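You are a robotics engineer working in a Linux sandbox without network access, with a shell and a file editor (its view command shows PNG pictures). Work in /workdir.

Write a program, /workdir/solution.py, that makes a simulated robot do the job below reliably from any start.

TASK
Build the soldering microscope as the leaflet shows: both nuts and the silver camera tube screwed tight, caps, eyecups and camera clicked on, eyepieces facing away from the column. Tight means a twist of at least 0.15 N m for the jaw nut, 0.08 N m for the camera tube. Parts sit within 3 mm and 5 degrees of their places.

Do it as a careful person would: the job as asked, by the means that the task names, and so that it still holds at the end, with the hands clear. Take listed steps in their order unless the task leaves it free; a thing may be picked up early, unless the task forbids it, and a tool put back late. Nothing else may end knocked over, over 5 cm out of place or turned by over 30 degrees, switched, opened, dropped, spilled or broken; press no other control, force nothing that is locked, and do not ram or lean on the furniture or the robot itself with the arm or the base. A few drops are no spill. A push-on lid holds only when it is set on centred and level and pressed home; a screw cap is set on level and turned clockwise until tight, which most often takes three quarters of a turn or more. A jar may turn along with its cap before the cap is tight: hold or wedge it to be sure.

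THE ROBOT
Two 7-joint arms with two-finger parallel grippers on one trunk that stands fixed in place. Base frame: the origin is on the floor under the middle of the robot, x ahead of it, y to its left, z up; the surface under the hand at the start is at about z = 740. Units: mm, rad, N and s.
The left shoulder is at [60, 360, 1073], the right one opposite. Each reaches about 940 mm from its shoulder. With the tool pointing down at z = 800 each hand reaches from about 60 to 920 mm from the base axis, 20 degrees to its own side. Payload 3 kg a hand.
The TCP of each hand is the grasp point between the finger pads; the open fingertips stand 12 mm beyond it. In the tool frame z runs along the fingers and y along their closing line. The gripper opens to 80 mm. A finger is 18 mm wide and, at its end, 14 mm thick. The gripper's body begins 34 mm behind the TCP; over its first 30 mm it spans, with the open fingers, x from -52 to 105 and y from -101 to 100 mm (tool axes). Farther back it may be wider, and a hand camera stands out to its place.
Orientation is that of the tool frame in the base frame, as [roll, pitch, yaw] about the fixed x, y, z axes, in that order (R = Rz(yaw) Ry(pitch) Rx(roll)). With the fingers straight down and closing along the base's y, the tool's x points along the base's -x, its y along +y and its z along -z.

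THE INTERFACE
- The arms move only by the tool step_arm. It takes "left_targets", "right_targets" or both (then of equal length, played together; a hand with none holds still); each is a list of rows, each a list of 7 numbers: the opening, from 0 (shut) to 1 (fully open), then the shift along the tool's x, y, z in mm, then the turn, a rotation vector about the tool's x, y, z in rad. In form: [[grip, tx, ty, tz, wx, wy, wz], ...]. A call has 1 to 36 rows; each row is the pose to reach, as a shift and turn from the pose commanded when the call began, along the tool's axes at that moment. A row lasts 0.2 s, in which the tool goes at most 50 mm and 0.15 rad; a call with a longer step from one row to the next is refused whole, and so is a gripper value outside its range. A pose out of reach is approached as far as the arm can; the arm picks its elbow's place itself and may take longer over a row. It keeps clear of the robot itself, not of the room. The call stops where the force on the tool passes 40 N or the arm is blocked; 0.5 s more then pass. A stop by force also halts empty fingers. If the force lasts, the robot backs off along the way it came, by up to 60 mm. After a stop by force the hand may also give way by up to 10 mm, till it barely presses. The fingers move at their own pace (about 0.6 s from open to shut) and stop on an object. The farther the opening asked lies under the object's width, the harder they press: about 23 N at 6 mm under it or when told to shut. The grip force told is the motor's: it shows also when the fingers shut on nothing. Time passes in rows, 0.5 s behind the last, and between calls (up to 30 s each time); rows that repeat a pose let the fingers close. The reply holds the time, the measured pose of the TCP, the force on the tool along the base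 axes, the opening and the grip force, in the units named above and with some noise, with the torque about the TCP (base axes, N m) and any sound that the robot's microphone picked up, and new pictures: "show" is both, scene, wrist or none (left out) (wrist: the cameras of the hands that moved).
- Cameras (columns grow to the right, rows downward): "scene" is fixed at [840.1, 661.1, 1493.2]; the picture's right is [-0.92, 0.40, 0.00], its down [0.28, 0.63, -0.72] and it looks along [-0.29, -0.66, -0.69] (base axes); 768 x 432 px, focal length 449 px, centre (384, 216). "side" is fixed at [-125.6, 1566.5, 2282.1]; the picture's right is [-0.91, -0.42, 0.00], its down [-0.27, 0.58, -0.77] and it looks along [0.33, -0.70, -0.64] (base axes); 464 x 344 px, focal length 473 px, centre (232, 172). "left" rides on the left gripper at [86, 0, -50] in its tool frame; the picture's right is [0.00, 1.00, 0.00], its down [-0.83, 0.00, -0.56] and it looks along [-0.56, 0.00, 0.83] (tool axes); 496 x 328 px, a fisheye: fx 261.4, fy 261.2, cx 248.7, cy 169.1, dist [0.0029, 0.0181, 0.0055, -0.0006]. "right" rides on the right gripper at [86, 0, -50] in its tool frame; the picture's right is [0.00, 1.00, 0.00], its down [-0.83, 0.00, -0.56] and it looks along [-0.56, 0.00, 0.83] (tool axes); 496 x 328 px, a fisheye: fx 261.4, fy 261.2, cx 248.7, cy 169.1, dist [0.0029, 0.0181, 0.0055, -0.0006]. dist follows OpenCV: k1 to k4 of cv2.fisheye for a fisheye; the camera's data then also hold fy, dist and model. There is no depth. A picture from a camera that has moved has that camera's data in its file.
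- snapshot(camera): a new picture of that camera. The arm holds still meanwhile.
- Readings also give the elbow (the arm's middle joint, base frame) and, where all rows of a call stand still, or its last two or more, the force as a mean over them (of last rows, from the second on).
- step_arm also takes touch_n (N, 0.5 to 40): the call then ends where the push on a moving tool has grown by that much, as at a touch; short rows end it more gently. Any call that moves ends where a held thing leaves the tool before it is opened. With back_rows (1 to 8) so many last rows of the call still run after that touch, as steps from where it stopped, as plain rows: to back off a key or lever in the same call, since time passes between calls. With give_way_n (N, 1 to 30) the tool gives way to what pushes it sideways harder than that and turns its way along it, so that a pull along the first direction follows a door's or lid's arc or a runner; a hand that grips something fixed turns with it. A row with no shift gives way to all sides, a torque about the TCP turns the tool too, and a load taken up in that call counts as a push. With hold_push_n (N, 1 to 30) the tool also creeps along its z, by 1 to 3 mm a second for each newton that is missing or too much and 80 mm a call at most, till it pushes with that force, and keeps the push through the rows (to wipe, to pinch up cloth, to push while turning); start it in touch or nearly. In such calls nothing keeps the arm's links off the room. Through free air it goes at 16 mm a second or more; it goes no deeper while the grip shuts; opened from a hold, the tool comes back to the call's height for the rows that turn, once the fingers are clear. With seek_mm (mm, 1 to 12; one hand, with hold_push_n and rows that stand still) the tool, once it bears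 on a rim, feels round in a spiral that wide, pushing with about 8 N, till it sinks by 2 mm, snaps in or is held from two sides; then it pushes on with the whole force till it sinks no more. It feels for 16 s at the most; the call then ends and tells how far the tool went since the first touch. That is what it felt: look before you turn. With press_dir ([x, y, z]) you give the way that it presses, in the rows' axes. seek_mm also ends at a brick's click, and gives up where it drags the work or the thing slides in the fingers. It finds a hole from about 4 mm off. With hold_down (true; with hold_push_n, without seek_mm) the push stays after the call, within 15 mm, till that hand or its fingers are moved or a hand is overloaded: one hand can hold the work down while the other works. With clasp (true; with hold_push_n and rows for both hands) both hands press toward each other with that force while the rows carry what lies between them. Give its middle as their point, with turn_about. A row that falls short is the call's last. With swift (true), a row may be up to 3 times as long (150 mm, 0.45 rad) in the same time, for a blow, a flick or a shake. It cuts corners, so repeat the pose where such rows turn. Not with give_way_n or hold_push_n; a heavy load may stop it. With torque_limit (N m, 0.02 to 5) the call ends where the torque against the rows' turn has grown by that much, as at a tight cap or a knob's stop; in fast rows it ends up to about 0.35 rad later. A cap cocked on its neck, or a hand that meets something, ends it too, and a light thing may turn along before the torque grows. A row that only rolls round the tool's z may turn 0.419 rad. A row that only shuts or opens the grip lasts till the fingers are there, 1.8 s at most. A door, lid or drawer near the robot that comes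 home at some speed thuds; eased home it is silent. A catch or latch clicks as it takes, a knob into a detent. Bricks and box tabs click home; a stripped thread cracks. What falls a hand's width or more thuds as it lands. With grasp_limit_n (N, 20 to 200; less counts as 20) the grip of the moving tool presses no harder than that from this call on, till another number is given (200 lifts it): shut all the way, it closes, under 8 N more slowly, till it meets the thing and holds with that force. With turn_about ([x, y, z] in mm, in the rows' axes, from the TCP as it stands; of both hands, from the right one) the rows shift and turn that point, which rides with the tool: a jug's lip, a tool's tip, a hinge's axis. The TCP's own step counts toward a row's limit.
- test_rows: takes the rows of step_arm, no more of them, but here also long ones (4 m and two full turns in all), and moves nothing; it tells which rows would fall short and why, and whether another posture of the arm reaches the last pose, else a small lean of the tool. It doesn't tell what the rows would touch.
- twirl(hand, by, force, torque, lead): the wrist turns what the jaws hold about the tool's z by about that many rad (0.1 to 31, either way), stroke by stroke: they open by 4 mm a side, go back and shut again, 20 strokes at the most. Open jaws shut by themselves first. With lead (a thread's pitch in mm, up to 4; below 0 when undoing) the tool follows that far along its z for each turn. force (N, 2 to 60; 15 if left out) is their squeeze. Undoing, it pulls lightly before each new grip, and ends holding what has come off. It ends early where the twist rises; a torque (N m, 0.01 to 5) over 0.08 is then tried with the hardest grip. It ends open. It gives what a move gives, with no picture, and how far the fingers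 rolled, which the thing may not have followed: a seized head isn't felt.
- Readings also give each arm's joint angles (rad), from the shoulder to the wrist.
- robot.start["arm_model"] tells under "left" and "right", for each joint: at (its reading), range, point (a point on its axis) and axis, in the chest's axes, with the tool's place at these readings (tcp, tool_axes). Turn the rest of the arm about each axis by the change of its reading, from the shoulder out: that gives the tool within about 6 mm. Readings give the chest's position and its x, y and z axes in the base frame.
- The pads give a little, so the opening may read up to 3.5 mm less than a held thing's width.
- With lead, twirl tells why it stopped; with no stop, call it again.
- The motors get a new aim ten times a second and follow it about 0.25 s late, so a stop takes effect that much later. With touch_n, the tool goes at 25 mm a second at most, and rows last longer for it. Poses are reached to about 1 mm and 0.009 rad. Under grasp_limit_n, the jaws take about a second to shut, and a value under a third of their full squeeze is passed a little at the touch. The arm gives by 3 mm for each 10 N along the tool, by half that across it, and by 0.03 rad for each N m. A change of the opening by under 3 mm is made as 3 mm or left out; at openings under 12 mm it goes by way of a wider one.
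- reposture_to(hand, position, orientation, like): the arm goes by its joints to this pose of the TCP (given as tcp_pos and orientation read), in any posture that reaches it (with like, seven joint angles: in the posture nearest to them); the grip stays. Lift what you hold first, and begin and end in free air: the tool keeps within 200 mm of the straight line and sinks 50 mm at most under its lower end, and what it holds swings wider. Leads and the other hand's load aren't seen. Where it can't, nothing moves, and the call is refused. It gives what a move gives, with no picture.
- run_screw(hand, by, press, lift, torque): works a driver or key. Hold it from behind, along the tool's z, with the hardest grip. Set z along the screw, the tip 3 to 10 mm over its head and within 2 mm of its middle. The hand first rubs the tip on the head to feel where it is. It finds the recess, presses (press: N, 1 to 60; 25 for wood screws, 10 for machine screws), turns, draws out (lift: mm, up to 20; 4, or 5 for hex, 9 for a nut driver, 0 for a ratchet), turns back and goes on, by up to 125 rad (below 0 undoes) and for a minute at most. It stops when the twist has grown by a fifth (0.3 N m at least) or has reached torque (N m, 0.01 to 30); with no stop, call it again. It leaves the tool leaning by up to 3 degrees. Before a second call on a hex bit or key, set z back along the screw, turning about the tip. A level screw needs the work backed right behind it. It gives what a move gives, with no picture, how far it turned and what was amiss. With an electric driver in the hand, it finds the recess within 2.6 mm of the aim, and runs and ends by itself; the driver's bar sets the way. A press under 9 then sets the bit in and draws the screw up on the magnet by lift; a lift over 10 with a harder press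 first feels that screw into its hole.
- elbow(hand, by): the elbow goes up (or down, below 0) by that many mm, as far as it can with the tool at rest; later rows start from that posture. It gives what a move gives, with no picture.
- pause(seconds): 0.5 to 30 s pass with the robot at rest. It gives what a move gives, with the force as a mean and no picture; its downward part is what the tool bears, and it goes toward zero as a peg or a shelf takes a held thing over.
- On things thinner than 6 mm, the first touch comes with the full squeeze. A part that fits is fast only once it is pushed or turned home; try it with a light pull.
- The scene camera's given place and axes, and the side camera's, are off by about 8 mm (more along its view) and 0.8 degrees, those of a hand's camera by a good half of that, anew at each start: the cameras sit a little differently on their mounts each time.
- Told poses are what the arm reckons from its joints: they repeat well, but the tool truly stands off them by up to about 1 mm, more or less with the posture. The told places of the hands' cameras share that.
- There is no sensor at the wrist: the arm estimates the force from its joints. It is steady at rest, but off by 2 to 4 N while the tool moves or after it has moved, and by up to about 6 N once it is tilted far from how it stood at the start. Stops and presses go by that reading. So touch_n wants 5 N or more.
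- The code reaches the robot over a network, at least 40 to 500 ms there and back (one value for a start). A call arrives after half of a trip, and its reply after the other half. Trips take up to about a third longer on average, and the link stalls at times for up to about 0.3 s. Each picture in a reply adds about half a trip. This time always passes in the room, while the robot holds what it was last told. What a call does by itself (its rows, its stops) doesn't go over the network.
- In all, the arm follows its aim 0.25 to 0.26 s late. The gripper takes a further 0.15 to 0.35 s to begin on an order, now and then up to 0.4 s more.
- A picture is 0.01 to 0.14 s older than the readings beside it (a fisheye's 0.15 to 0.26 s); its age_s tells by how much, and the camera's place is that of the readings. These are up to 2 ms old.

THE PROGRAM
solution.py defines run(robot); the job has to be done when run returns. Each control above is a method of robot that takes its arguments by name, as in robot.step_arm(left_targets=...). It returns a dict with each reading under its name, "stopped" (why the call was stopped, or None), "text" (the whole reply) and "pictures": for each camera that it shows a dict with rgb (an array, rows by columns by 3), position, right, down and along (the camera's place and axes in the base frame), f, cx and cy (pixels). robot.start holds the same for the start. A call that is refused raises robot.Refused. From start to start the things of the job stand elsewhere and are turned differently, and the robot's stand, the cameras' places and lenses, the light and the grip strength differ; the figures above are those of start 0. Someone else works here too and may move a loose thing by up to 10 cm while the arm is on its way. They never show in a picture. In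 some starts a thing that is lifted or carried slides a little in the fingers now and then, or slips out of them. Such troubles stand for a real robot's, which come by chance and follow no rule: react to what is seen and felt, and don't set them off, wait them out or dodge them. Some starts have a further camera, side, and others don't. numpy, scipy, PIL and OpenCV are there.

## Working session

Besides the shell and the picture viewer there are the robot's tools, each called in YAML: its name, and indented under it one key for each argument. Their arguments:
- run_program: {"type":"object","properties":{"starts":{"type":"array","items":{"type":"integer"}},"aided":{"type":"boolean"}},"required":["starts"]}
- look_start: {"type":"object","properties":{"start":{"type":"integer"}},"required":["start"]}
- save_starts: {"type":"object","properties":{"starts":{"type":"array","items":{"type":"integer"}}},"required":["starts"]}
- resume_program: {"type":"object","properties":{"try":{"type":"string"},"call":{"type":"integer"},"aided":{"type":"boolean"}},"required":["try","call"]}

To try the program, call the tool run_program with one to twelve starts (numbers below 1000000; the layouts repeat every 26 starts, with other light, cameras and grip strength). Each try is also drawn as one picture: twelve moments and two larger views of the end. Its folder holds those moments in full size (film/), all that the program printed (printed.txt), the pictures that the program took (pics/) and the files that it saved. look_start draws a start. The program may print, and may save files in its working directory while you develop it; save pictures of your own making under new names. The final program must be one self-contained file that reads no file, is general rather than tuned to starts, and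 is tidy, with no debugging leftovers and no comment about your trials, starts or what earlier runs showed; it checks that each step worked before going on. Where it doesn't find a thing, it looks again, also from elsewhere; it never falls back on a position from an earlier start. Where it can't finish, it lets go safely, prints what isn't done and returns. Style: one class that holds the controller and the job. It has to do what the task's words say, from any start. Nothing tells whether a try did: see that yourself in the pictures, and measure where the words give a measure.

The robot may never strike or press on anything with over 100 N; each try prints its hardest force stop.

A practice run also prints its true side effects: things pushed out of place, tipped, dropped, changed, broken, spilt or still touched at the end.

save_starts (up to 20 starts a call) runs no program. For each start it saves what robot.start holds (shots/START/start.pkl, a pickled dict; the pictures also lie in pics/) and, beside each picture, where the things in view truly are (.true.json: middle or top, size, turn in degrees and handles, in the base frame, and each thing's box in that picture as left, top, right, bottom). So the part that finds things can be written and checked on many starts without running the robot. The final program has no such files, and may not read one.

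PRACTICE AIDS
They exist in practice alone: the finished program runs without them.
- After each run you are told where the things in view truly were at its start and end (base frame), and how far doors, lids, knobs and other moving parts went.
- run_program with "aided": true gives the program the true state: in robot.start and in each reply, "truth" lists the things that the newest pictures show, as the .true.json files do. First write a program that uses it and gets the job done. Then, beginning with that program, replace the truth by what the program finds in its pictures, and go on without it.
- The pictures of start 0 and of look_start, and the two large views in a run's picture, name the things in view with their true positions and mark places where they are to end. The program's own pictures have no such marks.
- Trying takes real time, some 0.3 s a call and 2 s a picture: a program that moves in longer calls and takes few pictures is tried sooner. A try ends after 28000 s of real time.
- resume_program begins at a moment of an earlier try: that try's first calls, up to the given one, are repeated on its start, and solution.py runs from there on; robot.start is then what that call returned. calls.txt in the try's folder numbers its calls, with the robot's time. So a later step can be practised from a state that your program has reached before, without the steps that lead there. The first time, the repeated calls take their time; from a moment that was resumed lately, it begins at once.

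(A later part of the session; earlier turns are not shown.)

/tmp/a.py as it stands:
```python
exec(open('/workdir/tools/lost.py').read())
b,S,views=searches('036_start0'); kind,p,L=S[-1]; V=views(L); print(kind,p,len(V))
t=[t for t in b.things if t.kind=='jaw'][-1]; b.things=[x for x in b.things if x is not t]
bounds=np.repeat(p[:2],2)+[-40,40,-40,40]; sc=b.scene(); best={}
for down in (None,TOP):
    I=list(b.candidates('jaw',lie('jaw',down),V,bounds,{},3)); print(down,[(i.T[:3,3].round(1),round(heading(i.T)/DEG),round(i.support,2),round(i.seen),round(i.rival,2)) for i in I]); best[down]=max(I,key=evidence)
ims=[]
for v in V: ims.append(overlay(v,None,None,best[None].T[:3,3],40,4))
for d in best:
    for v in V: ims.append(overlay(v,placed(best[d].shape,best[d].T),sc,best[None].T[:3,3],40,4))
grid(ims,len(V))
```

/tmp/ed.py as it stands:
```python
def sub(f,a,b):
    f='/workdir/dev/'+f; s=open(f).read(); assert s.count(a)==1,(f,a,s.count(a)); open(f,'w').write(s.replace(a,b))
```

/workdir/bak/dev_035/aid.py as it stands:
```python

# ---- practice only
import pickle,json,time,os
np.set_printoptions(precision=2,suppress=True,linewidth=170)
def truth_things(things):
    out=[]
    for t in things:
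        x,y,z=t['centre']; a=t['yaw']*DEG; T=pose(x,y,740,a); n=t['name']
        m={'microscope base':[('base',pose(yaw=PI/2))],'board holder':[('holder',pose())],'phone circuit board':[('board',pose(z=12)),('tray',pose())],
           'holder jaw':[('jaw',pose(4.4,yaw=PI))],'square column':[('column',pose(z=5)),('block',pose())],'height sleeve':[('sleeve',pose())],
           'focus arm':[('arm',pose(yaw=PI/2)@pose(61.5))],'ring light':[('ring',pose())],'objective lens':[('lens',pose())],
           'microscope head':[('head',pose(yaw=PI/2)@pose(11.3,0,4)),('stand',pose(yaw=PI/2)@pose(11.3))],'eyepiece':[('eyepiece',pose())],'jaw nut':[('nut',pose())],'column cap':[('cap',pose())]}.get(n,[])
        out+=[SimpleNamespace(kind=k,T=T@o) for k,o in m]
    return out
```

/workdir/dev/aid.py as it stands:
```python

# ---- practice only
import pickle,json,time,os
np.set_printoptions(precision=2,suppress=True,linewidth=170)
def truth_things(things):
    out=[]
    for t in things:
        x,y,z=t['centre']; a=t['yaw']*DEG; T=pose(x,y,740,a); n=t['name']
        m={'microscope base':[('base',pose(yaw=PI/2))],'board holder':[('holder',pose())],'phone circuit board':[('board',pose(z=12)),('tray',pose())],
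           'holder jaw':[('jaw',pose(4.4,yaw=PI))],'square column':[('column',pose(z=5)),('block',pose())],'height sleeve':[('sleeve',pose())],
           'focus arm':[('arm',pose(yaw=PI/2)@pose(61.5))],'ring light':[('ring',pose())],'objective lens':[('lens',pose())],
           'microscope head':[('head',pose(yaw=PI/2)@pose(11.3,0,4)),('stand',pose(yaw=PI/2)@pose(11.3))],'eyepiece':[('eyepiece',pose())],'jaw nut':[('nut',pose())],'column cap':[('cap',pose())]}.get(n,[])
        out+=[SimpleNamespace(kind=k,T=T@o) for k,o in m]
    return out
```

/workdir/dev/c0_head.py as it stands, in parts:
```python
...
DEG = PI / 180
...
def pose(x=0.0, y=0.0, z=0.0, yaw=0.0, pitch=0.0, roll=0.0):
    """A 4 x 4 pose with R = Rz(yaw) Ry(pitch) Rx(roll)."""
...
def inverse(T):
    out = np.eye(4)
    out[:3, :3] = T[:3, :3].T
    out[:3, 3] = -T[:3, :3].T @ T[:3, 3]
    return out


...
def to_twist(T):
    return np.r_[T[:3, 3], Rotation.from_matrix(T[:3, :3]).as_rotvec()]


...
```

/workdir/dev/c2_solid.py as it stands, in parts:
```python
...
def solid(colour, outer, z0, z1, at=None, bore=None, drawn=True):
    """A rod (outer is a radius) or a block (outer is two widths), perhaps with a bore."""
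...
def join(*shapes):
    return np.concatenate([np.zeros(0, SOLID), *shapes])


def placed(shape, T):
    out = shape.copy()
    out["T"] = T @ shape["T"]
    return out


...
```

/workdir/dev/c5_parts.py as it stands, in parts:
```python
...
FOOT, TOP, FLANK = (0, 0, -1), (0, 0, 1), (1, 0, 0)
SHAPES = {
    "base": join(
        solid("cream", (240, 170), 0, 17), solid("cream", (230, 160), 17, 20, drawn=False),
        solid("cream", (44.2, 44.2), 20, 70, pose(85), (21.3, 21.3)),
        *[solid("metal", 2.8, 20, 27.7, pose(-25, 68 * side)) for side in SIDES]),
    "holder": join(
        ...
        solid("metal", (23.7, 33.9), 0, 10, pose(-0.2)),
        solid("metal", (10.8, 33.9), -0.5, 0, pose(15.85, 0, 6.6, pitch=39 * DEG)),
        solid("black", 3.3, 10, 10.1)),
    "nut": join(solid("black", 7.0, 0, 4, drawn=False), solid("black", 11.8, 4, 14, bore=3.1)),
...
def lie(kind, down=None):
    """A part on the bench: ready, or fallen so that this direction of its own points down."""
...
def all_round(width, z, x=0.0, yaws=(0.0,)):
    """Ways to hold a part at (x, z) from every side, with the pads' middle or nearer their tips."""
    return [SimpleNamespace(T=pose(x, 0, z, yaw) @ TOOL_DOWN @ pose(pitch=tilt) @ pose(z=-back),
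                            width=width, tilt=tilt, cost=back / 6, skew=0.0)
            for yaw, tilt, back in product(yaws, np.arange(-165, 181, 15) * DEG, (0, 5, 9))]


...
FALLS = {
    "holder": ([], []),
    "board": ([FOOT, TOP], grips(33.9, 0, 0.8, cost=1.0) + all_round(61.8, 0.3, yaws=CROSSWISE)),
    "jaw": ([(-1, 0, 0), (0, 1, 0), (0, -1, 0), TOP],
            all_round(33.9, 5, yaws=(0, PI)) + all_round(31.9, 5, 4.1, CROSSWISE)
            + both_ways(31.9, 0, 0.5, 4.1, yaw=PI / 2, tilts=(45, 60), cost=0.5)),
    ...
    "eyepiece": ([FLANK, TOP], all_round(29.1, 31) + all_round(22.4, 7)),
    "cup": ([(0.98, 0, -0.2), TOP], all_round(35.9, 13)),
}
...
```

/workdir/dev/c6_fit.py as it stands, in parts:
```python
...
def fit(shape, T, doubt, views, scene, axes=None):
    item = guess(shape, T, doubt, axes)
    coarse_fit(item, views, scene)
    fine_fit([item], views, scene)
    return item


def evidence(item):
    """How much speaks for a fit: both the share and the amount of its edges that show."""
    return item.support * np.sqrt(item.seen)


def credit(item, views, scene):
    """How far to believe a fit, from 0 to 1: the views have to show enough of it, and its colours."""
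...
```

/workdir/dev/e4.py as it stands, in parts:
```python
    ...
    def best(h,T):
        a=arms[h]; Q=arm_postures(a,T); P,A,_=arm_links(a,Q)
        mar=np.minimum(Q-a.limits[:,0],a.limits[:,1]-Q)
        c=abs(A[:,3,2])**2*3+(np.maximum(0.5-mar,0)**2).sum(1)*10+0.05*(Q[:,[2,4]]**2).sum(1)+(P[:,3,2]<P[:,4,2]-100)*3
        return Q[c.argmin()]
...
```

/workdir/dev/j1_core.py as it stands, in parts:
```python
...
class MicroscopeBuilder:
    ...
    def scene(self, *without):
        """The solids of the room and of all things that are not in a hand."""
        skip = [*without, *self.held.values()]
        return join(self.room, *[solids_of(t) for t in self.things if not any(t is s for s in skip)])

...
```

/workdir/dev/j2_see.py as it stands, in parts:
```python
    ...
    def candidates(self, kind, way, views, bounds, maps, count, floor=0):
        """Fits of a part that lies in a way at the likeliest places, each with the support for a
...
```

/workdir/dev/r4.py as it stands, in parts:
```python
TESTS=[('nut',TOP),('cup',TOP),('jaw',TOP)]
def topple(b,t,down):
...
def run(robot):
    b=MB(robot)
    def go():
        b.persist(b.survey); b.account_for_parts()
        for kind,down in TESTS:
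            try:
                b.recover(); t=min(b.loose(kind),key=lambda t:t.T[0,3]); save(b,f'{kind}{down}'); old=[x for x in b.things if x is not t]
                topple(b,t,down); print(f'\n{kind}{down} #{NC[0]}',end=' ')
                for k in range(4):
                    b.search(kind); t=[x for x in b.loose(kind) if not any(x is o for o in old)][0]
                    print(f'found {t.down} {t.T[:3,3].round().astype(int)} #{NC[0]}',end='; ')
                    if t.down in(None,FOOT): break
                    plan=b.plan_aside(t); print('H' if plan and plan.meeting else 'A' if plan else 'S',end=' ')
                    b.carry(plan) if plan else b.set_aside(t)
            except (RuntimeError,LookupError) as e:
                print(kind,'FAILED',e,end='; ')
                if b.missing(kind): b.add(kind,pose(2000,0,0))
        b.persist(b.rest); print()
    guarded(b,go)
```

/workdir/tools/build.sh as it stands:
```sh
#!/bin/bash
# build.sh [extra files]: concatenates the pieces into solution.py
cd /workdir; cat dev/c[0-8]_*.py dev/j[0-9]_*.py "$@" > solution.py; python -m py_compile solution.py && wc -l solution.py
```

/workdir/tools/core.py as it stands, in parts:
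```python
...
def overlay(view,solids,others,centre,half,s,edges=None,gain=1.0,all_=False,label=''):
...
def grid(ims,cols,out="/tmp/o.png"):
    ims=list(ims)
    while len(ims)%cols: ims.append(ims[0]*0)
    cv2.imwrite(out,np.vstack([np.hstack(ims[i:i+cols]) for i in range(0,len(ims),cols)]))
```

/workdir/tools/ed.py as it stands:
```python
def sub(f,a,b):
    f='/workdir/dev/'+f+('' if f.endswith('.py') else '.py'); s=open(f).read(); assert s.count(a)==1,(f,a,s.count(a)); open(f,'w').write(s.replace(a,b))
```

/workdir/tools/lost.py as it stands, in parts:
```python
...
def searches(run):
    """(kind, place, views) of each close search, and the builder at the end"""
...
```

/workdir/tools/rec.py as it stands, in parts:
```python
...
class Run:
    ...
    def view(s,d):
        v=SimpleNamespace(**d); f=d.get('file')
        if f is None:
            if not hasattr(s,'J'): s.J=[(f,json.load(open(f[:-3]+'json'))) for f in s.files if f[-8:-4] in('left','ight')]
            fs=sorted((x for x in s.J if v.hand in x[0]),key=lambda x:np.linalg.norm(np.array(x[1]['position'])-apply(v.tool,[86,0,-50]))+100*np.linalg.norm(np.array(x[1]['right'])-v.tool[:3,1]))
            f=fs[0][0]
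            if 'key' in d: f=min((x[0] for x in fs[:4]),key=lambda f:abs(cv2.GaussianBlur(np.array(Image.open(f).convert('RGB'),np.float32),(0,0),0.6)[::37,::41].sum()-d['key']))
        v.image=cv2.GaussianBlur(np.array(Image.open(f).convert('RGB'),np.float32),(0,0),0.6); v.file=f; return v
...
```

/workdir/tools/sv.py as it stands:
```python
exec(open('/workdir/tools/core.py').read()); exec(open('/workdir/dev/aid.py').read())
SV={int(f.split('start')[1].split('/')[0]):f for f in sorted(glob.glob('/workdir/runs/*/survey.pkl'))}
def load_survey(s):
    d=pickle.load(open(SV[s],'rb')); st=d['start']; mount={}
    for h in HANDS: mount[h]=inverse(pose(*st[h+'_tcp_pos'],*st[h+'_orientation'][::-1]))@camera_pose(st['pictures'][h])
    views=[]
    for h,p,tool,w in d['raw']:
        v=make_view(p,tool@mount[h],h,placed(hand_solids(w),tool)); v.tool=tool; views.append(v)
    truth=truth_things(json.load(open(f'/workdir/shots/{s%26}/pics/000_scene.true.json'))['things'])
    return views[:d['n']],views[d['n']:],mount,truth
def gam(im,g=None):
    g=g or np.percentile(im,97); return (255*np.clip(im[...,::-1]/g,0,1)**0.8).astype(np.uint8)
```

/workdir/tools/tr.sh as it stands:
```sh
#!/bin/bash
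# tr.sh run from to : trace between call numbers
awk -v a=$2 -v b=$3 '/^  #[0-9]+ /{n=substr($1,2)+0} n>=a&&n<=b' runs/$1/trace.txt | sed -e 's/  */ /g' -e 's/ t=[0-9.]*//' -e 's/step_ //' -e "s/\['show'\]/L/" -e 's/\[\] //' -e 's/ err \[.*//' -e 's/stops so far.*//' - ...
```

View /tmp/o.png

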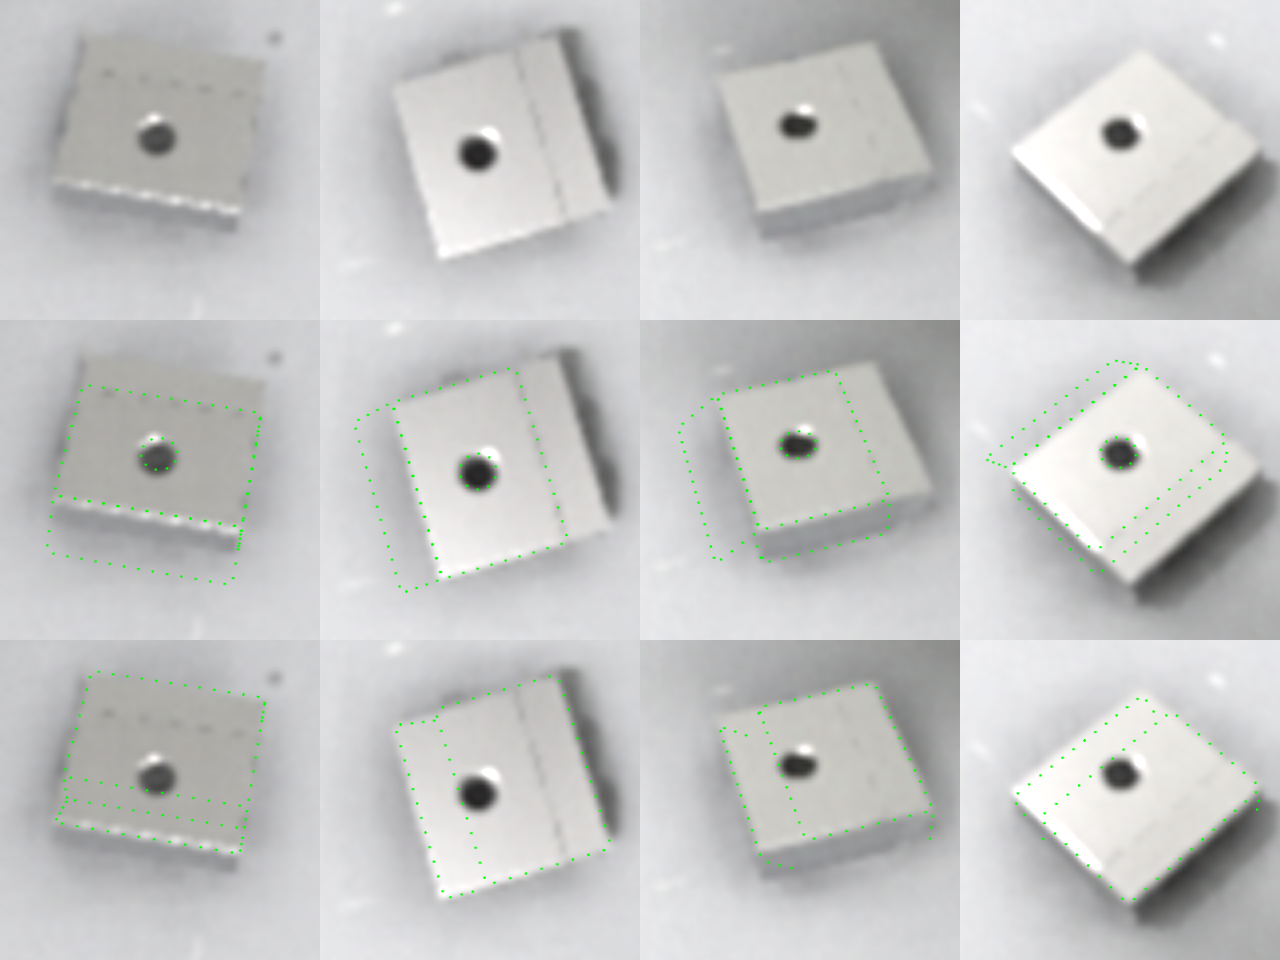

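```bash
cd /workdir; export OMP_NUM_THREADS=1 OPENBLAS_NUM_THREADS=1; cat > /tmp/e.py <<'E'
exec(open('/workdir/tools/ed.py').read())
sub('c5_parts','''        solid("metal", (10.8, 33.9), -0.5, 0, pose(15.85, 0, 6.6, pitch=39 * DEG)),
        solid("black", 3.3, 10, 10.1)),''','''        solid("metal", (10.8, 33.9), -4.1, 0, pose(15.85, 0, 6.6, pitch=39 * DEG)),
        solid("metal", (8.4, 33.9), 0, 3.2, pose(15.85)), solid("black", 3.3, -0.1, 10.1)),''')
sub('c5_parts','''all_round(35.9, 13)),''','''all_round(35.9, 11)),''')
E
python /tmp/e.py; python /tmp/a.py; cat > /tmp/b.py <<'E'
exec(open('/workdir/tools/rec.py').read())
for run in ('036_start0','035_start113/','035_start114/','035_start116/','033_start110/'):
    r=Run(run); out=[]
    for i,x in enumerate(r.R):
        if x['kind']=='jaw' and (x['who']=='pick' and len(x['views'])==2 or x['who']=='gauge' and x['doubt'][0]==2.5):
            V=[r.view(d) for d in x['views']]; it=fit(SHAPES['jaw'],x['T0'],x['doubt'],V,x['scene'],x['axes']); d=to_twist(inverse(x['T'])@it.T)
            out.append(f"{x['who'][0]}{len(V)} {x['support']:.2f}>{it.support:.2f} d{np.linalg.norm(d[:3]):.1f},{np.linalg.norm(d[3:])/DEG:.1f}")
    print(run,'; '.join(out))
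E
python /tmp/b.py
```

```text
jaw [404. 259. 740.] 4
None [(array([404.8, 264.8, 739.4]), 90, np.float64(0.34), 256, np.float64(0.31)), (array([405.5, 232.8, 739.5]), 90, np.float64(0.18), 243, np.float64(0.1)), (array([405.1, 288.1, 739.8]), -90, np.float64(0.15), 257, np.float64(0.08))]
(0, 0, 1) [(array([405.1, 260.7, 738.5]), 90, np.float64(0.59), 177, np.float64(0.4))]
036_start0 p2 0.67>0.00 d6.9,0.5; g1 0.65>0.63 d0.1,0.1; g1 0.61>0.57 d0.1,0.4; g1 0.52>0.67 d0.7,0.2
035_start113/ p2 0.62>0.00 d0.1,0.0; g1 0.67>0.68 d0.1,0.1; g3 0.70>0.71 d0.0,0.1; g1 0.69>0.71 d0.1,0.1; p2 0.53>0.00 d1.6,0.2; g1 0.67>0.66 d0.3,0.3; g3 0.51>0.53 d0.8,0.5; g1 0.73>0.65 d0.7,0.5
035_start114/ p2 0.66>0.00 d0.6,0.1; g1 0.50>0.48 d0.1,0.0; g3 0.74>0.72 d0.1,0.1; g1 0.74>0.75 d0.2,0.1; p2 0.67>0.00 d1.7,0.2; g1 0.56>0.55 d0.1,0.3; g3 0.62>0.62 d0.0,0.1; g1 0.69>0.71 d0.0,0.0
035_start116/ p2 0.56>0.00 d0.5,0.0; g1 0.65>0.62 d0.0,0.1; g3 0.73>0.70 d0.0,0.1; g1 0.74>0.75 d0.2,0.1; p2 0.44>0.00 d1.0,0.1; g1 0.44>0.48 d0.1,0.2; g3 0.54>0.55 d0.5,0.5; g1 0.69>0.51 d0.2,0.1
033_start110/ p2 0.44>0.00 d2.2,0.0; g1 0.68>0.69 d0.0,0.1; g3 0.71>0.69 d0.0,0.0; g1 0.64>0.68 d0.0,0.1; p2 0.73>0.00 d0.2,0.0; g1 0.53>0.50 d0.2,0.2; g3 0.52>0.48 d0.1,0.3; g1 0.61>0.59 d0.1,0.1
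```

```bash
cd /workdir; export OMP_NUM_THREADS=1 OPENBLAS_NUM_THREADS=1; sed -i "s/it=fit(SHAPES\['jaw'\],x\['T0'\]/it=fit(placed(SHAPES['jaw'],x['shape']['T'][0]@inverse(SHAPES['jaw']['T'][0])),x['T0']/; s/ or x\['who'\]=='gauge' and x\['doubt'\]\[0\]==2.5//" /tmp/b.py; python /tmp/b.py; python - <<'E'
s=open('/workdir/dev/r4.py').read()
s=s.replace("TESTS=[('nut',TOP),('cup',TOP),('jaw',TOP)]","""LISTS=[[('cup',TOP),('jaw',TOP),('cap',TOP),('jaw',(0,1,0)),('cap',FLANK),('board',TOP),('cup',(0.98,0,-0.2))],
 [('lens',TOP),('camera',TOP),('eyepiece',TOP),('ring',TOP),('nut',FLANK),('jaw',(-1,0,0)),('camera',FLANK),('lens',(0.95,0,-0.3))]]""")
s=s.replace("    b=MB(robot)\n","    b=MB(robot); TESTS=LISTS[int(abs(robot.start['left_tcp_pos'][0]-480.6)>0.5)]\n")
open('/workdir/dev/r4.py','w').write(s)
E
tools/build.sh dev/aid.py dev/log.py dev/r4.py
```

```text
036_start0 p2 0.67>0.66 d2.5,0.2
035_start113/ p2 0.62>0.66 d1.3,0.1; p2 0.53>0.58 d4.6,0.5
035_start114/ p2 0.66>0.68 d0.6,0.1; p2 0.67>0.65 d0.2,0.0
035_start116/ p2 0.56>0.61 d1.1,0.1; p2 0.44>0.46 d0.2,0.0
033_start110/ p2 0.44>0.42 d0.3,0.0; p2 0.73>0.69 d0.3,0.0
2500 solution.py
```

run_program:
  starts: [0,2]

```text
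start 0: the program ran to its end; ended at 2672 s after 977 calls; force stops 0; side effects: ms hat on the floor; picture: runs/037_start0/film.png
truly, at the start (base frame, mm): microscope base middle [581.0, -29.0, 775.0], turned -87.0 degrees; board holder middle [540.0, 263.0, 758.0], turned 55.0 degrees; phone circuit board middle [411.0, 151.0, 754.0], turned -99.0 degrees; holder jaw middle [541.0, 398.0, 745.0], turned 149.0 degrees; holder jaw middle [562.0, 145.0, 745.0], turned -2.0 degrees; square column middle [672.0, 153.0, 845.0], turned -84.0 degrees; height sleeve middle [376.0, -44.0, 775.0], turned -113.0 degrees; focus arm middle [817.0, 225.0, 769.0], turned 118.0 degrees; ring light middle [663.0, -347.0, 758.0], turned -34.0 degrees; objective lens middle [523.0, -427.0, 754.0], turned -87.0 degrees; microscope head middle [659.0, -211.0, 806.0], turned -75.0 degrees; eyepiece middle [780.0, 29.0, 763.0], turned -21.0 degrees; eyepiece middle [407.0, -263.0, 763.0], turned -179.0 degrees; jaw nut middle [565.0, -313.0, 747.0], turned 55.0 degrees; jaw nut middle [456.0, -268.0, 747.0], turned -110.0 degrees; column cap middle [493.0, 129.0, 748.0], turned 97.0 degrees
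truly, at the end (base frame, mm): microscope base middle [581.0, -29.0, 775.0], turned -87.0 degrees; board holder middle [540.0, 263.0, 758.0], turned 55.0 degrees; phone circuit board middle [412.0, 152.0, 754.0], turned -99.0 degrees; holder jaw middle [405.0, 261.0, 757.0], turned 89.0 degrees; holder jaw middle [562.0, 145.0, 745.0], turned -2.0 degrees; square column middle [671.0, 153.0, 845.0], turned -84.0 degrees; height sleeve middle [376.0, -44.0, 775.0], turned -113.0 degrees; focus arm middle [817.0, 225.0, 769.0], turned 118.0 degrees; ring light middle [663.0, -347.0, 758.0], turned -34.0 degrees; objective lens middle [523.0, -427.0, 754.0], turned -87.0 degrees; microscope head middle [659.0, -211.0, 806.0], turned -75.0 degrees; eyepiece middle [780.0, 29.0, 763.0], turned -21.0 degrees; eyepiece middle [407.0, -263.0, 763.0], turned -179.0 degrees; jaw nut middle [565.0, -313.0, 747.0], turned 55.0 degrees; jaw nut middle [456.0, -268.0, 747.0], turned -110.0 degrees; column cap middle [533.0, 790.0, 8.0], turned -85.0 degrees

cup(0, 0, 1) #96 found (0, 0, 1) [ 509 -355  757] #104; H found None [465 335 740] #148; 
jaw(0, 0, 1) #177 found (0, 0, 1) [404 264 749] #194; H found None [524 395 740] #235; 
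cap(0, 0, 1) #264 found None [ 510 -358  740] #272; 
jaw(0, 1, 0) #306 jaw FAILED a jaw is not found; 
cap(1, 0, 0) #585 cap FAILED a cap is not found; 
board(0, 0, 1) #918 found (0, 0, 1) [524 395 744] #928; H found None [412 152 752] #971; cup FAILED the cup is not where it was; 
EARCH ['cap'] [404. 257.]; #600 SEARCH ['cap'] [ 510. -358.]; #644 SEARCH ['cap'] [404. 260.]; #654 SEARCH ['cap'] [463. 323.]; #696 SEARCH ['cap'] [440. 246.]; #740 SEARCH ['cap'] [439. 246.]; #784 SEARCH ['cap'] [441. 240.]; #824 SEARCH ['cap'] [437. 246.]; #831 heard: thud; #834 SEARCH ['cap'] [398. 258.]; #874 SEARCH ['cap'] [436. 243.]; #904 ASIDE board [524. 395.]; #918 SEARCH ['board'] [525. 395.]; #936 slid board [-4  1  7]; #948 ASIDE board [411. 151.]; #961 SEARCH ['board'] [411. 151.]
calls 977 clock 2671.9 cpu 762

start 2: the program ran to its end; ended at 1795 s after 721 calls; force stops 0; side effects: none; picture: runs/037_start2/film.png
truly, at the start (base frame, mm): microscope base middle [566.0, 10.0, 775.0], turned -87.0 degrees; board holder middle [505.0, 290.0, 758.0], turned -90.0 degrees; phone circuit board middle [415.0, 191.0, 754.0], turned -102.0 degrees; holder jaw middle [426.0, 371.0, 745.0], turned 153.0 degrees; holder jaw middle [401.0, 72.0, 745.0], turned -42.0 degrees; square column middle [714.0, 185.0, 845.0], turned -108.0 degrees; height sleeve middle [624.0, 172.0, 775.0], turned -66.0 degrees; focus arm middle [635.0, 294.0, 769.0], turned -79.0 degrees; ring light middle [414.0, -467.0, 758.0], turned -29.0 degrees; objective lens middle [490.0, -212.0, 754.0], turned -29.0 degrees; microscope head middle [679.0, -202.0, 806.0], turned -67.0 degrees; eyepiece middle [411.0, -373.0, 763.0], turned 16.0 degrees; eyepiece middle [707.0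, -337.0, 763.0], turned 21.0 degrees; jaw nut middle [544.0, 160.0, 747.0], turned 36.0 degrees; jaw nut middle [389.0, -145.0, 747.0], turned -179.0 degrees; column cap middle [729.0, -3.0, 748.0], turned 14.0 degrees
truly, at the end (base frame, mm): microscope base middle [566.0, 10.0, 775.0], turned -87.0 degrees; board holder middle [505.0, 290.0, 758.0], turned -90.0 degrees; phone circuit board middle [415.0, 191.0, 754.0], turned -102.0 degrees; holder jaw middle [426.0, 371.0, 745.0], turned 153.0 degrees; holder jaw middle [401.0, 72.0, 745.0], turned -42.0 degrees; square column middle [714.0, 185.0, 845.0], turned -108.0 degrees; height sleeve middle [624.0, 172.0, 775.0], turned -66.0 degrees; focus arm middle [635.0, 294.0, 769.0], turned -79.0 degrees; ring light middle [521.0, -195.0, 758.0], turned -9.0 degrees; objective lens middle [388.0, -10.0, 754.0], turned -45.0 degrees; microscope head middle [679.0, -202.0, 806.0], turned -67.0 degrees; eyepiece middle [509.0, -236.0, 763.0], turned -88.0 degrees; eyepiece middle [707.0, -337.0, 763.0], turned 21.0 degrees; jaw nut middle [544.0, 160.0, 747.0], turned 36.0 degrees; jaw nut middle [463.0, -372.0, 747.0], turned 105.0 degrees; column cap middle [729.0, -3.0, 748.0], turned 14.0 degrees

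lens(0, 0, 1) #112 found (0, 0, 1) [387  -9 769] #122; S lens FAILED no hand can get at the lens; 
camera(0, 0, 1) #153 found (0, 0, -1) [ 567 -371  733] #162; 
eyepiece(0, 0, 1) #195 found (0, 0, 1) [ 507 -220  786] #203; H eyepiece FAILED the eyepiece is not in the fingers; 
ring(0, 0, 1) #243 found (0, 0, 1) [ 432 -220  776] #253; H ring FAILED a ring is not found; 
nut(1, 0, 0) #617 found (1, 0, 0) [ 447 -258  752] #626; A found None [ 463 -372  740] #655; jaw FAILED no plan to topple; 
camera(1, 0, 0) #683 found (1, 0, 0) [ 445 -255  761] #692; A found None [ 391 -174  740] #720; lens FAILED no plan to topple; 
H ['ring', 'eyepiece'] [ 508. -205.]; #482 SEARCH ['ring', 'eyepiece'] [ 508. -205.]; #524 SEARCH ['ring', 'eyepiece'] [ 508. -205.]; #566 SEARCH ['ring', 'eyepiece'] [ 508. -205.]; #596 ASIDE nut [ 447. -258.]; #617 SEARCH ['eyepiece', 'nut'] [ 447. -264.]; #635 ASIDE nut [ 462. -370.]; #646 SEARCH ['eyepiece', 'nut'] [ 461. -369.]; #663 ASIDE camera [ 447. -299.]; #683 SEARCH ['camera', 'eyepiece'] [ 447. -278.]; #701 ASIDE camera [ 387. -175.]; #712 SEARCH ['camera', 'eyepiece'] [ 381. -175.]
calls 721 clock 1795.3 cpu 772
```

```bash
cd /workdir; export OMP_NUM_THREADS=1 OPENBLAS_NUM_THREADS=1; grep "cand cap\|cand jaw" runs/037_start0/trace.txt | sed -n 5,16p | cut -c1-200; tools/tr.sh 037_start0 560 586 150| grep -v gauge; tools/tr.sh 037_start0 828 832 150;  grep "cand " runs/037_start2/trace.txt | sed -n '/lens.*d(0,0,1)/,$p' | head -8 | cut -c1-200; tools/tr.sh 037_start2 203 220 150
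```

```text
  cand jaw 524,395,-0:0.64/215 478,322,20d(0,0,1):0.08/198 542,308,3d(-1,0,0):0.07/221 498,254,-0d(-1,0,0):0.05/113 536,267,18d(0,-1,0):0.04/139
  cand cap 510,-358,0:0.70/176 395,-344,1d(1,0,0):0.09/156 536,-214,20:0.04/123 510,-385,0:0.01/169 415,-285,-0d(0,0,1):0.00/240
  cand jaw 412,158,11d(0,0,1):0.29/228 547,147,1d(0,0,1):0.24/62 405,261,-1d(0,1,0):0.18/174 460,325,20:0.14/255 534,308,1d(0,-1,0):0.10/59
  cand jaw 405,262,-1d(0,1,0):0.42/154 408,247,-0:0.12/244 482,57,0d(0,-1,0):0.09/59 496,57,1d(0,1,0):0.06/102 479,234,-1d(-1,0,0):0.04/282
  cand jaw 405,261,-0d(0,1,0):0.44/77 542,308,3d(-1,0,0):0.08/232 477,322,19d(0,0,1):0.06/223 545,244,22d(-1,0,0):0.06/108 495,250,-0d(-1,0,0):0.05/112
  cand jaw 405,260,-1d(0,1,0):0.55/104 550,224,22d(0,-1,0):0.35/149 775,-537,19d(0,-1,0):0.26/106 585,271,-1d(0,1,0):0.25/84 779,-556,20d(-1,0,0):0.27/55
  cand jaw 553,146,-0d(0,0,1):0.56/67 412,157,11d(0,0,1):0.35/205 405,261,-0d(0,-1,0):0.21/166 480,207,1d(-1,0,0):0.17/165 456,335,20d(0,0,1):0.15/199
  cand jaw 405,261,-0d(0,1,0):0.68/112 573,63,-1d(-1,0,0):0.16/146 499,240,0d(0,-1,0):0.12/164 618,143,-0d(-1,0,0):0.13/93 592,71,-2d(0,1,0):0.11/152
  cand jaw 789,-470,21d(0,0,1):0.33/67 775,-549,16d(0,0,1):0.31/42 786,-439,20d(-1,0,0):0.15/68 776,-573,19d(-1,0,0):0.11/48 774,-624,0d(0,0,1):0.09/51
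  cand jaw 774,-533,18d(0,0,1):0.48/130 797,-347,23d(0,-1,0):0.22/138 778,-557,20d(-1,0,0):0.16/131 687,-353,0d(0,1,0):0.14/50 795,-410,19d(-1,0,0):0.09/157
  cand jaw 405,260,-0d(0,1,0):0.56/87 538,204,3d(-1,0,0):0.39/161 562,243,17d(-1,0,0):0.24/193 778,-528,20d(0,-1,0):0.29/75 464,320,20:0.19/208
  cand jaw 405,261,-0d(0,1,0):0.37/158 412,158,11d(0,0,1):0.31/222 456,335,20d(0,0,1):0.17/199 547,147,1d(0,0,1):0.22/52 471,196,-1d(-1,0,0):0.12/95
 #560 r p=[483.1 -27.8 982.6] F=[ 3. -2.2 0.7] Tz=0.12 w=27.3 g=22.6 
 #561 repos l p=[ 355.7 354.5 1094.6] F=[ 3.4 -3.5 -1.8] Tz=-0.46 w=43.8 g=0.1 
 #562 repos l p=[479. 73.3 951.5] F=[ 2.7 -3. -2.5] Tz=-0.39 w=43.8 g=0.1 
 #563 l p=[479.2 15.7 966.1] F=[ 3.3 -2.2 -2.2] Tz=-0.37 w=37.8 g=0.1 
 #564 l ['touch_n'] p=[480. -13.6 973.4] F=[ 2. -3.1 -2.3] Tz=-0.15 w=37.8 g=0.1 
 #565 l p=[480.4 -13.7 973.2] F=[ 3.8 -3.3 -2.7] Tz=-0.16 w=27.9 g=22.8 
 #566 r p=[482.9 -27.4 983. ] F=[ 2.7 -2. 0.3] Tz=0.01 w=37.2 g=0.2 
 #567 r p=[488.2 -36. 994.5] F=[ 0.9 0.3 -0.2] Tz=-0.03 w=37.2 g=0.0 
 #568 r p=[ 513.7 -75.4 1052.6] F=[ 2.6 -0.6 0.4] Tz=0.08 w=37.2 g=0.1 
* ASIDE cap [404. 268.]
 #569 repos r p=[ 329.7 -370.1 1300.3] F=[ 1.8 1. -1. ] Tz=-0.14 w=37.2 g=0.1 
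 #570 repos l p=[404.4 265.9 830.1] F=[ 1.4 -3.2 0.2] Tz=-0.07 w=27.9 g=23.2 
 #571 l L p=[404.5 265.6 830.2] F=[ 1.2 -3. 0.2] Tz=-0.07 w=27.9 g=23.5 
 #572 l ['touch_n'] p=[404.8 265.3 798.3] F=[ 1.8 -1.4 -0.5] Tz=-0.21 w=27.9 g=23.0 
 #573 l ['touch_n'] p=[404.5 265.5 793.5] F=[ 1.4 -1.6 -0.4] Tz=-0.14 w=27.9 g=22.7 stopped in row 7 (left hand): touch
 #574 l p=[404.5 265.5 793.5] F=[ 1.5 -1.9 -0.6] Tz=-0.17 w=27.9 g=23.3 
 #575 l L p=[404.5 265.5 793.5] F=[ 1.5 -1.9 -0.5] Tz=-0.16 w=27.9 g=23.2 
 #576 l ['touch_n'] p=[404.1 264.1 797.8] F=[ 2. -2.2 -2.3] Tz=-0.22 w=27.9 g=23.5 
 #577 l ['touch_n'] p=[404.5 265.1 793.7] F=[ 2.1 -3.1 -0.6] Tz=-0.23 w=27.9 g=23.1 stopped in row 5 (left hand): touch
 #578 l p=[404.3 264.6 793.7] F=[ 1.6 -2.9 -1.1] Tz=-0.13 w=27.9 g=23.3 
 #579 l L p=[404.3 264.6 793.7] F=[ 1.6 -3.2 -1.1] Tz=-0.11 w=27.9 g=23.2 
 #580 l ['touch_n'] p=[404.5 264.7 798.2] F=[ 2.7 -1.4 -1.7] Tz=-0.26 w=27.9 g=23.1 
 #581 l ['touch_n'] p=[404.4 264.8 793.8] F=[ 2.2 -1.9 0. ] Tz=-0.15 w=27.9 g=22.8 stopped in row 5 (left hand): touch
 #582 l p=[404.4 264.7 793.8] F=[ 2.1 -2.1 -0.1] Tz=-0.13 w=27.9 g=22.8 
 #583 l p=[404.5 264.7 793.9] F=[ 2.2 -2.1 -0.4] Tz=-0.14 w=37.8 g=0.2 
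 #584 l p=[404.5 264.6 808.1] F=[ 2.3 -2.2 -1.9] Tz=-0.27 w=37.8 g=0.1 
 #585 l p=[405. 264.8 829.3] F=[ 1.8 -2.4 -2.4] Tz=-0.15 w=37.8 g=0.1 
* SEARCH ['cap'] [404. 257.]
 #586 repos l p=[402.1 269.7 850. ] F=[ 1.9 -0.5 -1.5] Tz=-0.16 w=37.8 g=0.1 
 #828 repos l p=[461. 239.1 847.3] F=[ 2. -0.7 -0.1] Tz=0.06 w=37.8 g=0.1 
 #829 l L p=[460.9 239.3 847.3] F=[ 1.9 -0.7 0.1] Tz=0.05 w=37.8 g=0.0 
 #830 repos l p=[433.5 278.1 812.8] F=[ 3.5 -0.9 0. ] Tz=0.01 w=37.8 g=0.0 
 #831 repos l p=[403.2 256.7 844.9] F=[ 0.6 -0.3 -1.8] Tz=0.03 w=37.8 g=0.0 heard: thud
 #832 l L p=[403.3 256.4 844.9] F=[ 0.7 -0.5 -1.9] Tz=0.04 w=37.8 g=0.1 
  cand lens 387,-10,-0d(0,0,1):0.42/381 387,-95,21d(0,0,1):0.01/428 426,40,-2d(0.95,0,-0.3):0.00/528 432,-41,-0d(0.95,0,-0.3):0.00/567 530,76,20d(0.95,0,-0.3):0.00/198
  cand camera 567,-371,-7d(0,0,-1):0.44/438 541,-359,0d(1,0,0):0.01/423 539,-316,19d(1,0,0):0.01/427 530,-326,19d(0.73,0,-0.68):0.00/468 653,-227,-0d(0.73,0,-0.68):0.00/229
  cand eyepiece 507,-220,-1d(0,0,1):0.59/306 396,-96,1d(1,0,0):0.10/163 401,-107,-1d(0,0,1):0.07/175 534,-310,19d(0,0,1):0.05/223 536,-322,20d(1,0,0):0.03/217
  cand ring 432,-220,-1d(0,0,1):0.45/731 362,-97,-2d(0.99,0,-0.14):0.04/228 463,-86,20d(0.99,0,-0.14):0.01/222 534,-99,0d(0.99,0,-0.14):0.01/154 483,-105,0d(0.99,0,-0.14):0.01/190
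  cand ring 519,-193,-0:0.05/568 402,-62,19d(0.99,0,-0.14):0.04/152 502,-238,1d(0,0,1):0.02/720 396,-37,1d(0,0,1):0.01/215 388,-122,0d(0.99,0,-0.14):0.01/282
  cand ring 357,-76,2d(0.99,0,-0.14):0.05/179 519,-193,-0:0.03/400 491,-248,-0d(0,0,1):0.02/702 479,-87,19d(0.99,0,-0.14):0.02/211 564,-103,0d(0.99,0,-0.14):0.01/84
  cand ring 508,-205,15d(0,0,-1):0.69/445 798,-450,24d(0.99,0,-0.14):0.25/142 520,-193,-0d(0,0,1):0.11/363 671,269,-1d(0,0,1):0.02/223 500,-233,0:0.02/455
  cand ring 518,-194,-0:0.04/558 399,-65,20d(0.99,0,-0.14):0.03/139 513,-240,1d(0,0,1):0.01/735 566,-93,1d(0.99,0,-0.14):0.01/230 404,-46,2d(0,0,1):0.01/213
 #203 r L p=[ 505.9 -233.3 857.9] F=[-1.6 0.3 -2.3] Tz=0.01 w=32.8 g=0.1 
 cand eyepiece 507,-220,-1d(0,0,1):0.59/306 396,-96,1d(1,0,0):0.10/163 401,-107,-1d(0,0,1):0.07/175 534,-310,19d(0,0,1):0.05/223 536,-322,20d(1,0,0):0
* pick eyepiece [ 506.58 -219.59 786.21] right 180 [0. 0. 7.] 0.0 0.7 0.1
 #204 repos r p=[ 506.6 -219.7 848.8] F=[-1.9 0.4 0. ] Tz=-0.13 w=32.8 g=0.2 
 #205 r L p=[ 506.7 -220. 849. ] F=[-2. 0.3 -0.1] Tz=-0.14 w=32.8 g=0.0 
 [36] pick eyepiece sup 0.56 seen 94 move [ 0.43 0.25 0.14 -0.97 1.09 -0. ]
 #206 r L p=[ 506.7 -219.3 804.3] F=[-0.3 -1.9 -1. ] Tz=0.06 w=32.8 g=0.1 
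 [37] pick eyepiece sup 0.53 seen 117 move [-0.12 -0.36 0.39 -0.02 -0.3 0. ]
 [38] pick eyepiece sup 0.55 seen 210 move [-0.05 0.04 0.15 0.01 0.08 -0. ]
 #207 r ['touch_n'] p=[ 506.9 -219.7 779.6] F=[-2.1 -1.9 -1.1] Tz=-0.01 w=32.8 g=0.1 
 #208 r p=[ 506.8 -219.7 779.5] F=[-2. -2. -1.1] Tz=0.01 w=27.7 g=37.8 
 #209 pause r ['seconds'] p=[ 506.8 -219.7 779.5] F=[-1.9 -2. -1. ] Tz=-0.01 w=27.7 g=38.1 
 #210 pause r ['seconds'] p=[ 506.8 -219.7 779.5] F=[-2. -1.9 -1. ] Tz=0.0 w=27.7 g=38.0 
 #211 r p=[ 506.8 -219.7 779.5] F=[-2. -1.9 -1. ] Tz=-0.01 w=32.8 g=0.0 
 #212 r p=[ 506.3 -220. 794.5] F=[-2.8 -1.4 -2.7] Tz=-0.01 w=32.8 g=0.1 
 #213 r p=[ 506.6 -219.6 849.3] F=[-1.5 -2.2 -3.3] Tz=0.05 w=32.8 g=0.0 
== before ring(0, 0, 1) call 213 clock 544.2 cpu 331
* pick ring [ 413.53 -466.62 739.9 ] right 30 [ 0. 0. 42.34] 0.0 0.3 0.1
 #214 repos r p=[ 414.1 -465.7 852.2] F=[-0.9 -0.4 0.7] Tz=-0.01 w=32.8 g=0.2 
 #215 r L p=[ 413.5 -466.1 852. ] F=[-2.4 -0.8 0.8] Tz=-0.01 w=68.9 g=0.0 
 [39] pick ring sup 0.69 seen 146 move [ 0.94 -0.78 -0.35 -0.09 -0.93 0. ]
 #216 r L p=[ 413.5 -467.6 806.9] F=[ 0.8 -0.4 0.5] Tz=-0.05 w=68.9 g=0.0 
 [40] pick ring sup 0.59 seen 197 move [-0.18 0.24 -0.09 0.09 -0. 0. ]
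 [41] pick ring sup 0.64 seen 340 move [ 0.18 -0.06 -0.08 0.02 -0.13 0. ]
 #217 r ['touch_n'] p=[ 414.2 -467.4 781.8] F=[-0.8 -0.3 1.5] Tz=-0.1 w=68.9 g=0.0 
 #218 r p=[ 414.1 -467.4 781.8] F=[-0.9 -0.4 1.4] Tz=-0.09 w=58.3 g=37.8 
 #219 r p=[ 413.7 -467.6 796.7] F=[ 0.7 -0.6 -2.4] Tz=-0.26 w=58.3 g=38.5 
 #220 r p=[ 413.4 -467.4 852.3] F=[-1.7 -0.8 -1.9] Tz=-0.14 w=58.3 g=38.5 
```

```bash
cd /workdir; export OMP_NUM_THREADS=1 OPENBLAS_NUM_THREADS=1; cat > tools/seek.py <<'E'
exec(open('/workdir/tools/lost.py').read())
CACHE={}
def seek(run,kind,xy,nth=0,downs=None,show=None,half=40,sc=3,raw=True):
    """replays the nth close search for a kind near xy; lists the best fit of each way to lie"""
    if run not in CACHE: CACHE[run]=searches(run)
    b,S,views=CACHE[run]; T0=list(b.things)
    k,p,L=[s for s in S if s[0]==kind and np.linalg.norm(s[1][:2]-xy)<25 and s[2]][nth]; V=views(L)
    b.things=[t for t in T0 if np.linalg.norm(t.T[:2,3]-xy)>75 or t.kind=='base']; scene=b.scene(); best={}
    for down in downs or [None,*FALLS[kind][0]]:
        I=list(b.candidates(kind,lie(kind,down),V,np.repeat(xy,2)+[-45,45,-45,45],{},3))
        if I: best[down]=i=max(I,key=evidence); print(f'  {kind} {down} {i.T[:3,3].round()} sup {i.support:.2f} seen {i.seen:.0f} ev {evidence(i):.1f} rival {i.rival:.2f} credit {credit(i,i.views,scene):.2f}')
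    b.things=T0; c=np.r_[xy,755]; V=V[:4]
    ims=[overlay(v,None,None,c,half,sc) for v in V] if raw else []
    for d in show or []: ims+=[overlay(v,placed(best[d].shape,best[d].T),scene,c,half,sc) for v in V]
    while len(ims)%4: ims.append(ims[0]*0)
    return ims
E
cat > /tmp/a.py <<'E'
exec(open('/workdir/tools/seek.py').read())
ims=seek('037_start0','jaw',np.array([405,261]),1,show=[(0,1,0)])
ims+=seek('037_start0','cap',np.array([510,-358]),0,show=[TOP])
ims+=seek('037_start2','camera',np.array([567,-371]),0,show=[TOP],half=60,sc=2)
grid(ims,8)
E
python /tmp/a.py
```

```text
  jaw None [401. 241. 740.] sup 0.11 seen 258 ev 1.8 rival 0.06 credit 0.43
  jaw (-1, 0, 0) [407. 260. 741.] sup 0.21 seen 259 ev 3.4 rival 0.15 credit 0.12
  jaw (0, 1, 0) [404. 261. 741.] sup 0.35 seen 172 ev 4.5 rival 0.24 credit 0.47
  jaw (0, -1, 0) [406. 261. 740.] sup 0.29 seen 170 ev 3.8 rival 0.25 credit 0.52
  jaw (0, 0, 1) [408. 259. 740.] sup 0.12 seen 192 ev 1.6 rival 0.10 credit 0.11
  cap None [ 511. -357.  740.] sup 0.63 seen 172 ev 8.2 rival 0.00 credit 1.00
  cap (1, 0, 0) [ 505. -356.  739.] sup 0.28 seen 185 ev 3.8 rival 0.28 credit 1.00
  cap (0, 0, 1) [ 511. -357.  740.] sup 0.49 seen 263 ev 8.0 rival 0.00 credit 1.00
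  camera None [ 567. -370.  739.] sup 0.24 seen 482 ev 5.3 rival 0.00 credit 1.00
  camera (1, 0, 0) [ 565. -371.  738.] sup 0.17 seen 456 ev 3.6 rival 0.16 credit 1.00
  camera (0.73, 0, -0.68) [ 573. -371.  741.] sup 0.13 seen 470 ev 2.8 rival 0.12 credit 1.00
  camera (0, 0, 1) [ 568. -370.  738.] sup 0.36 seen 420 ev 7.4 rival 0.00 credit 1.00
```

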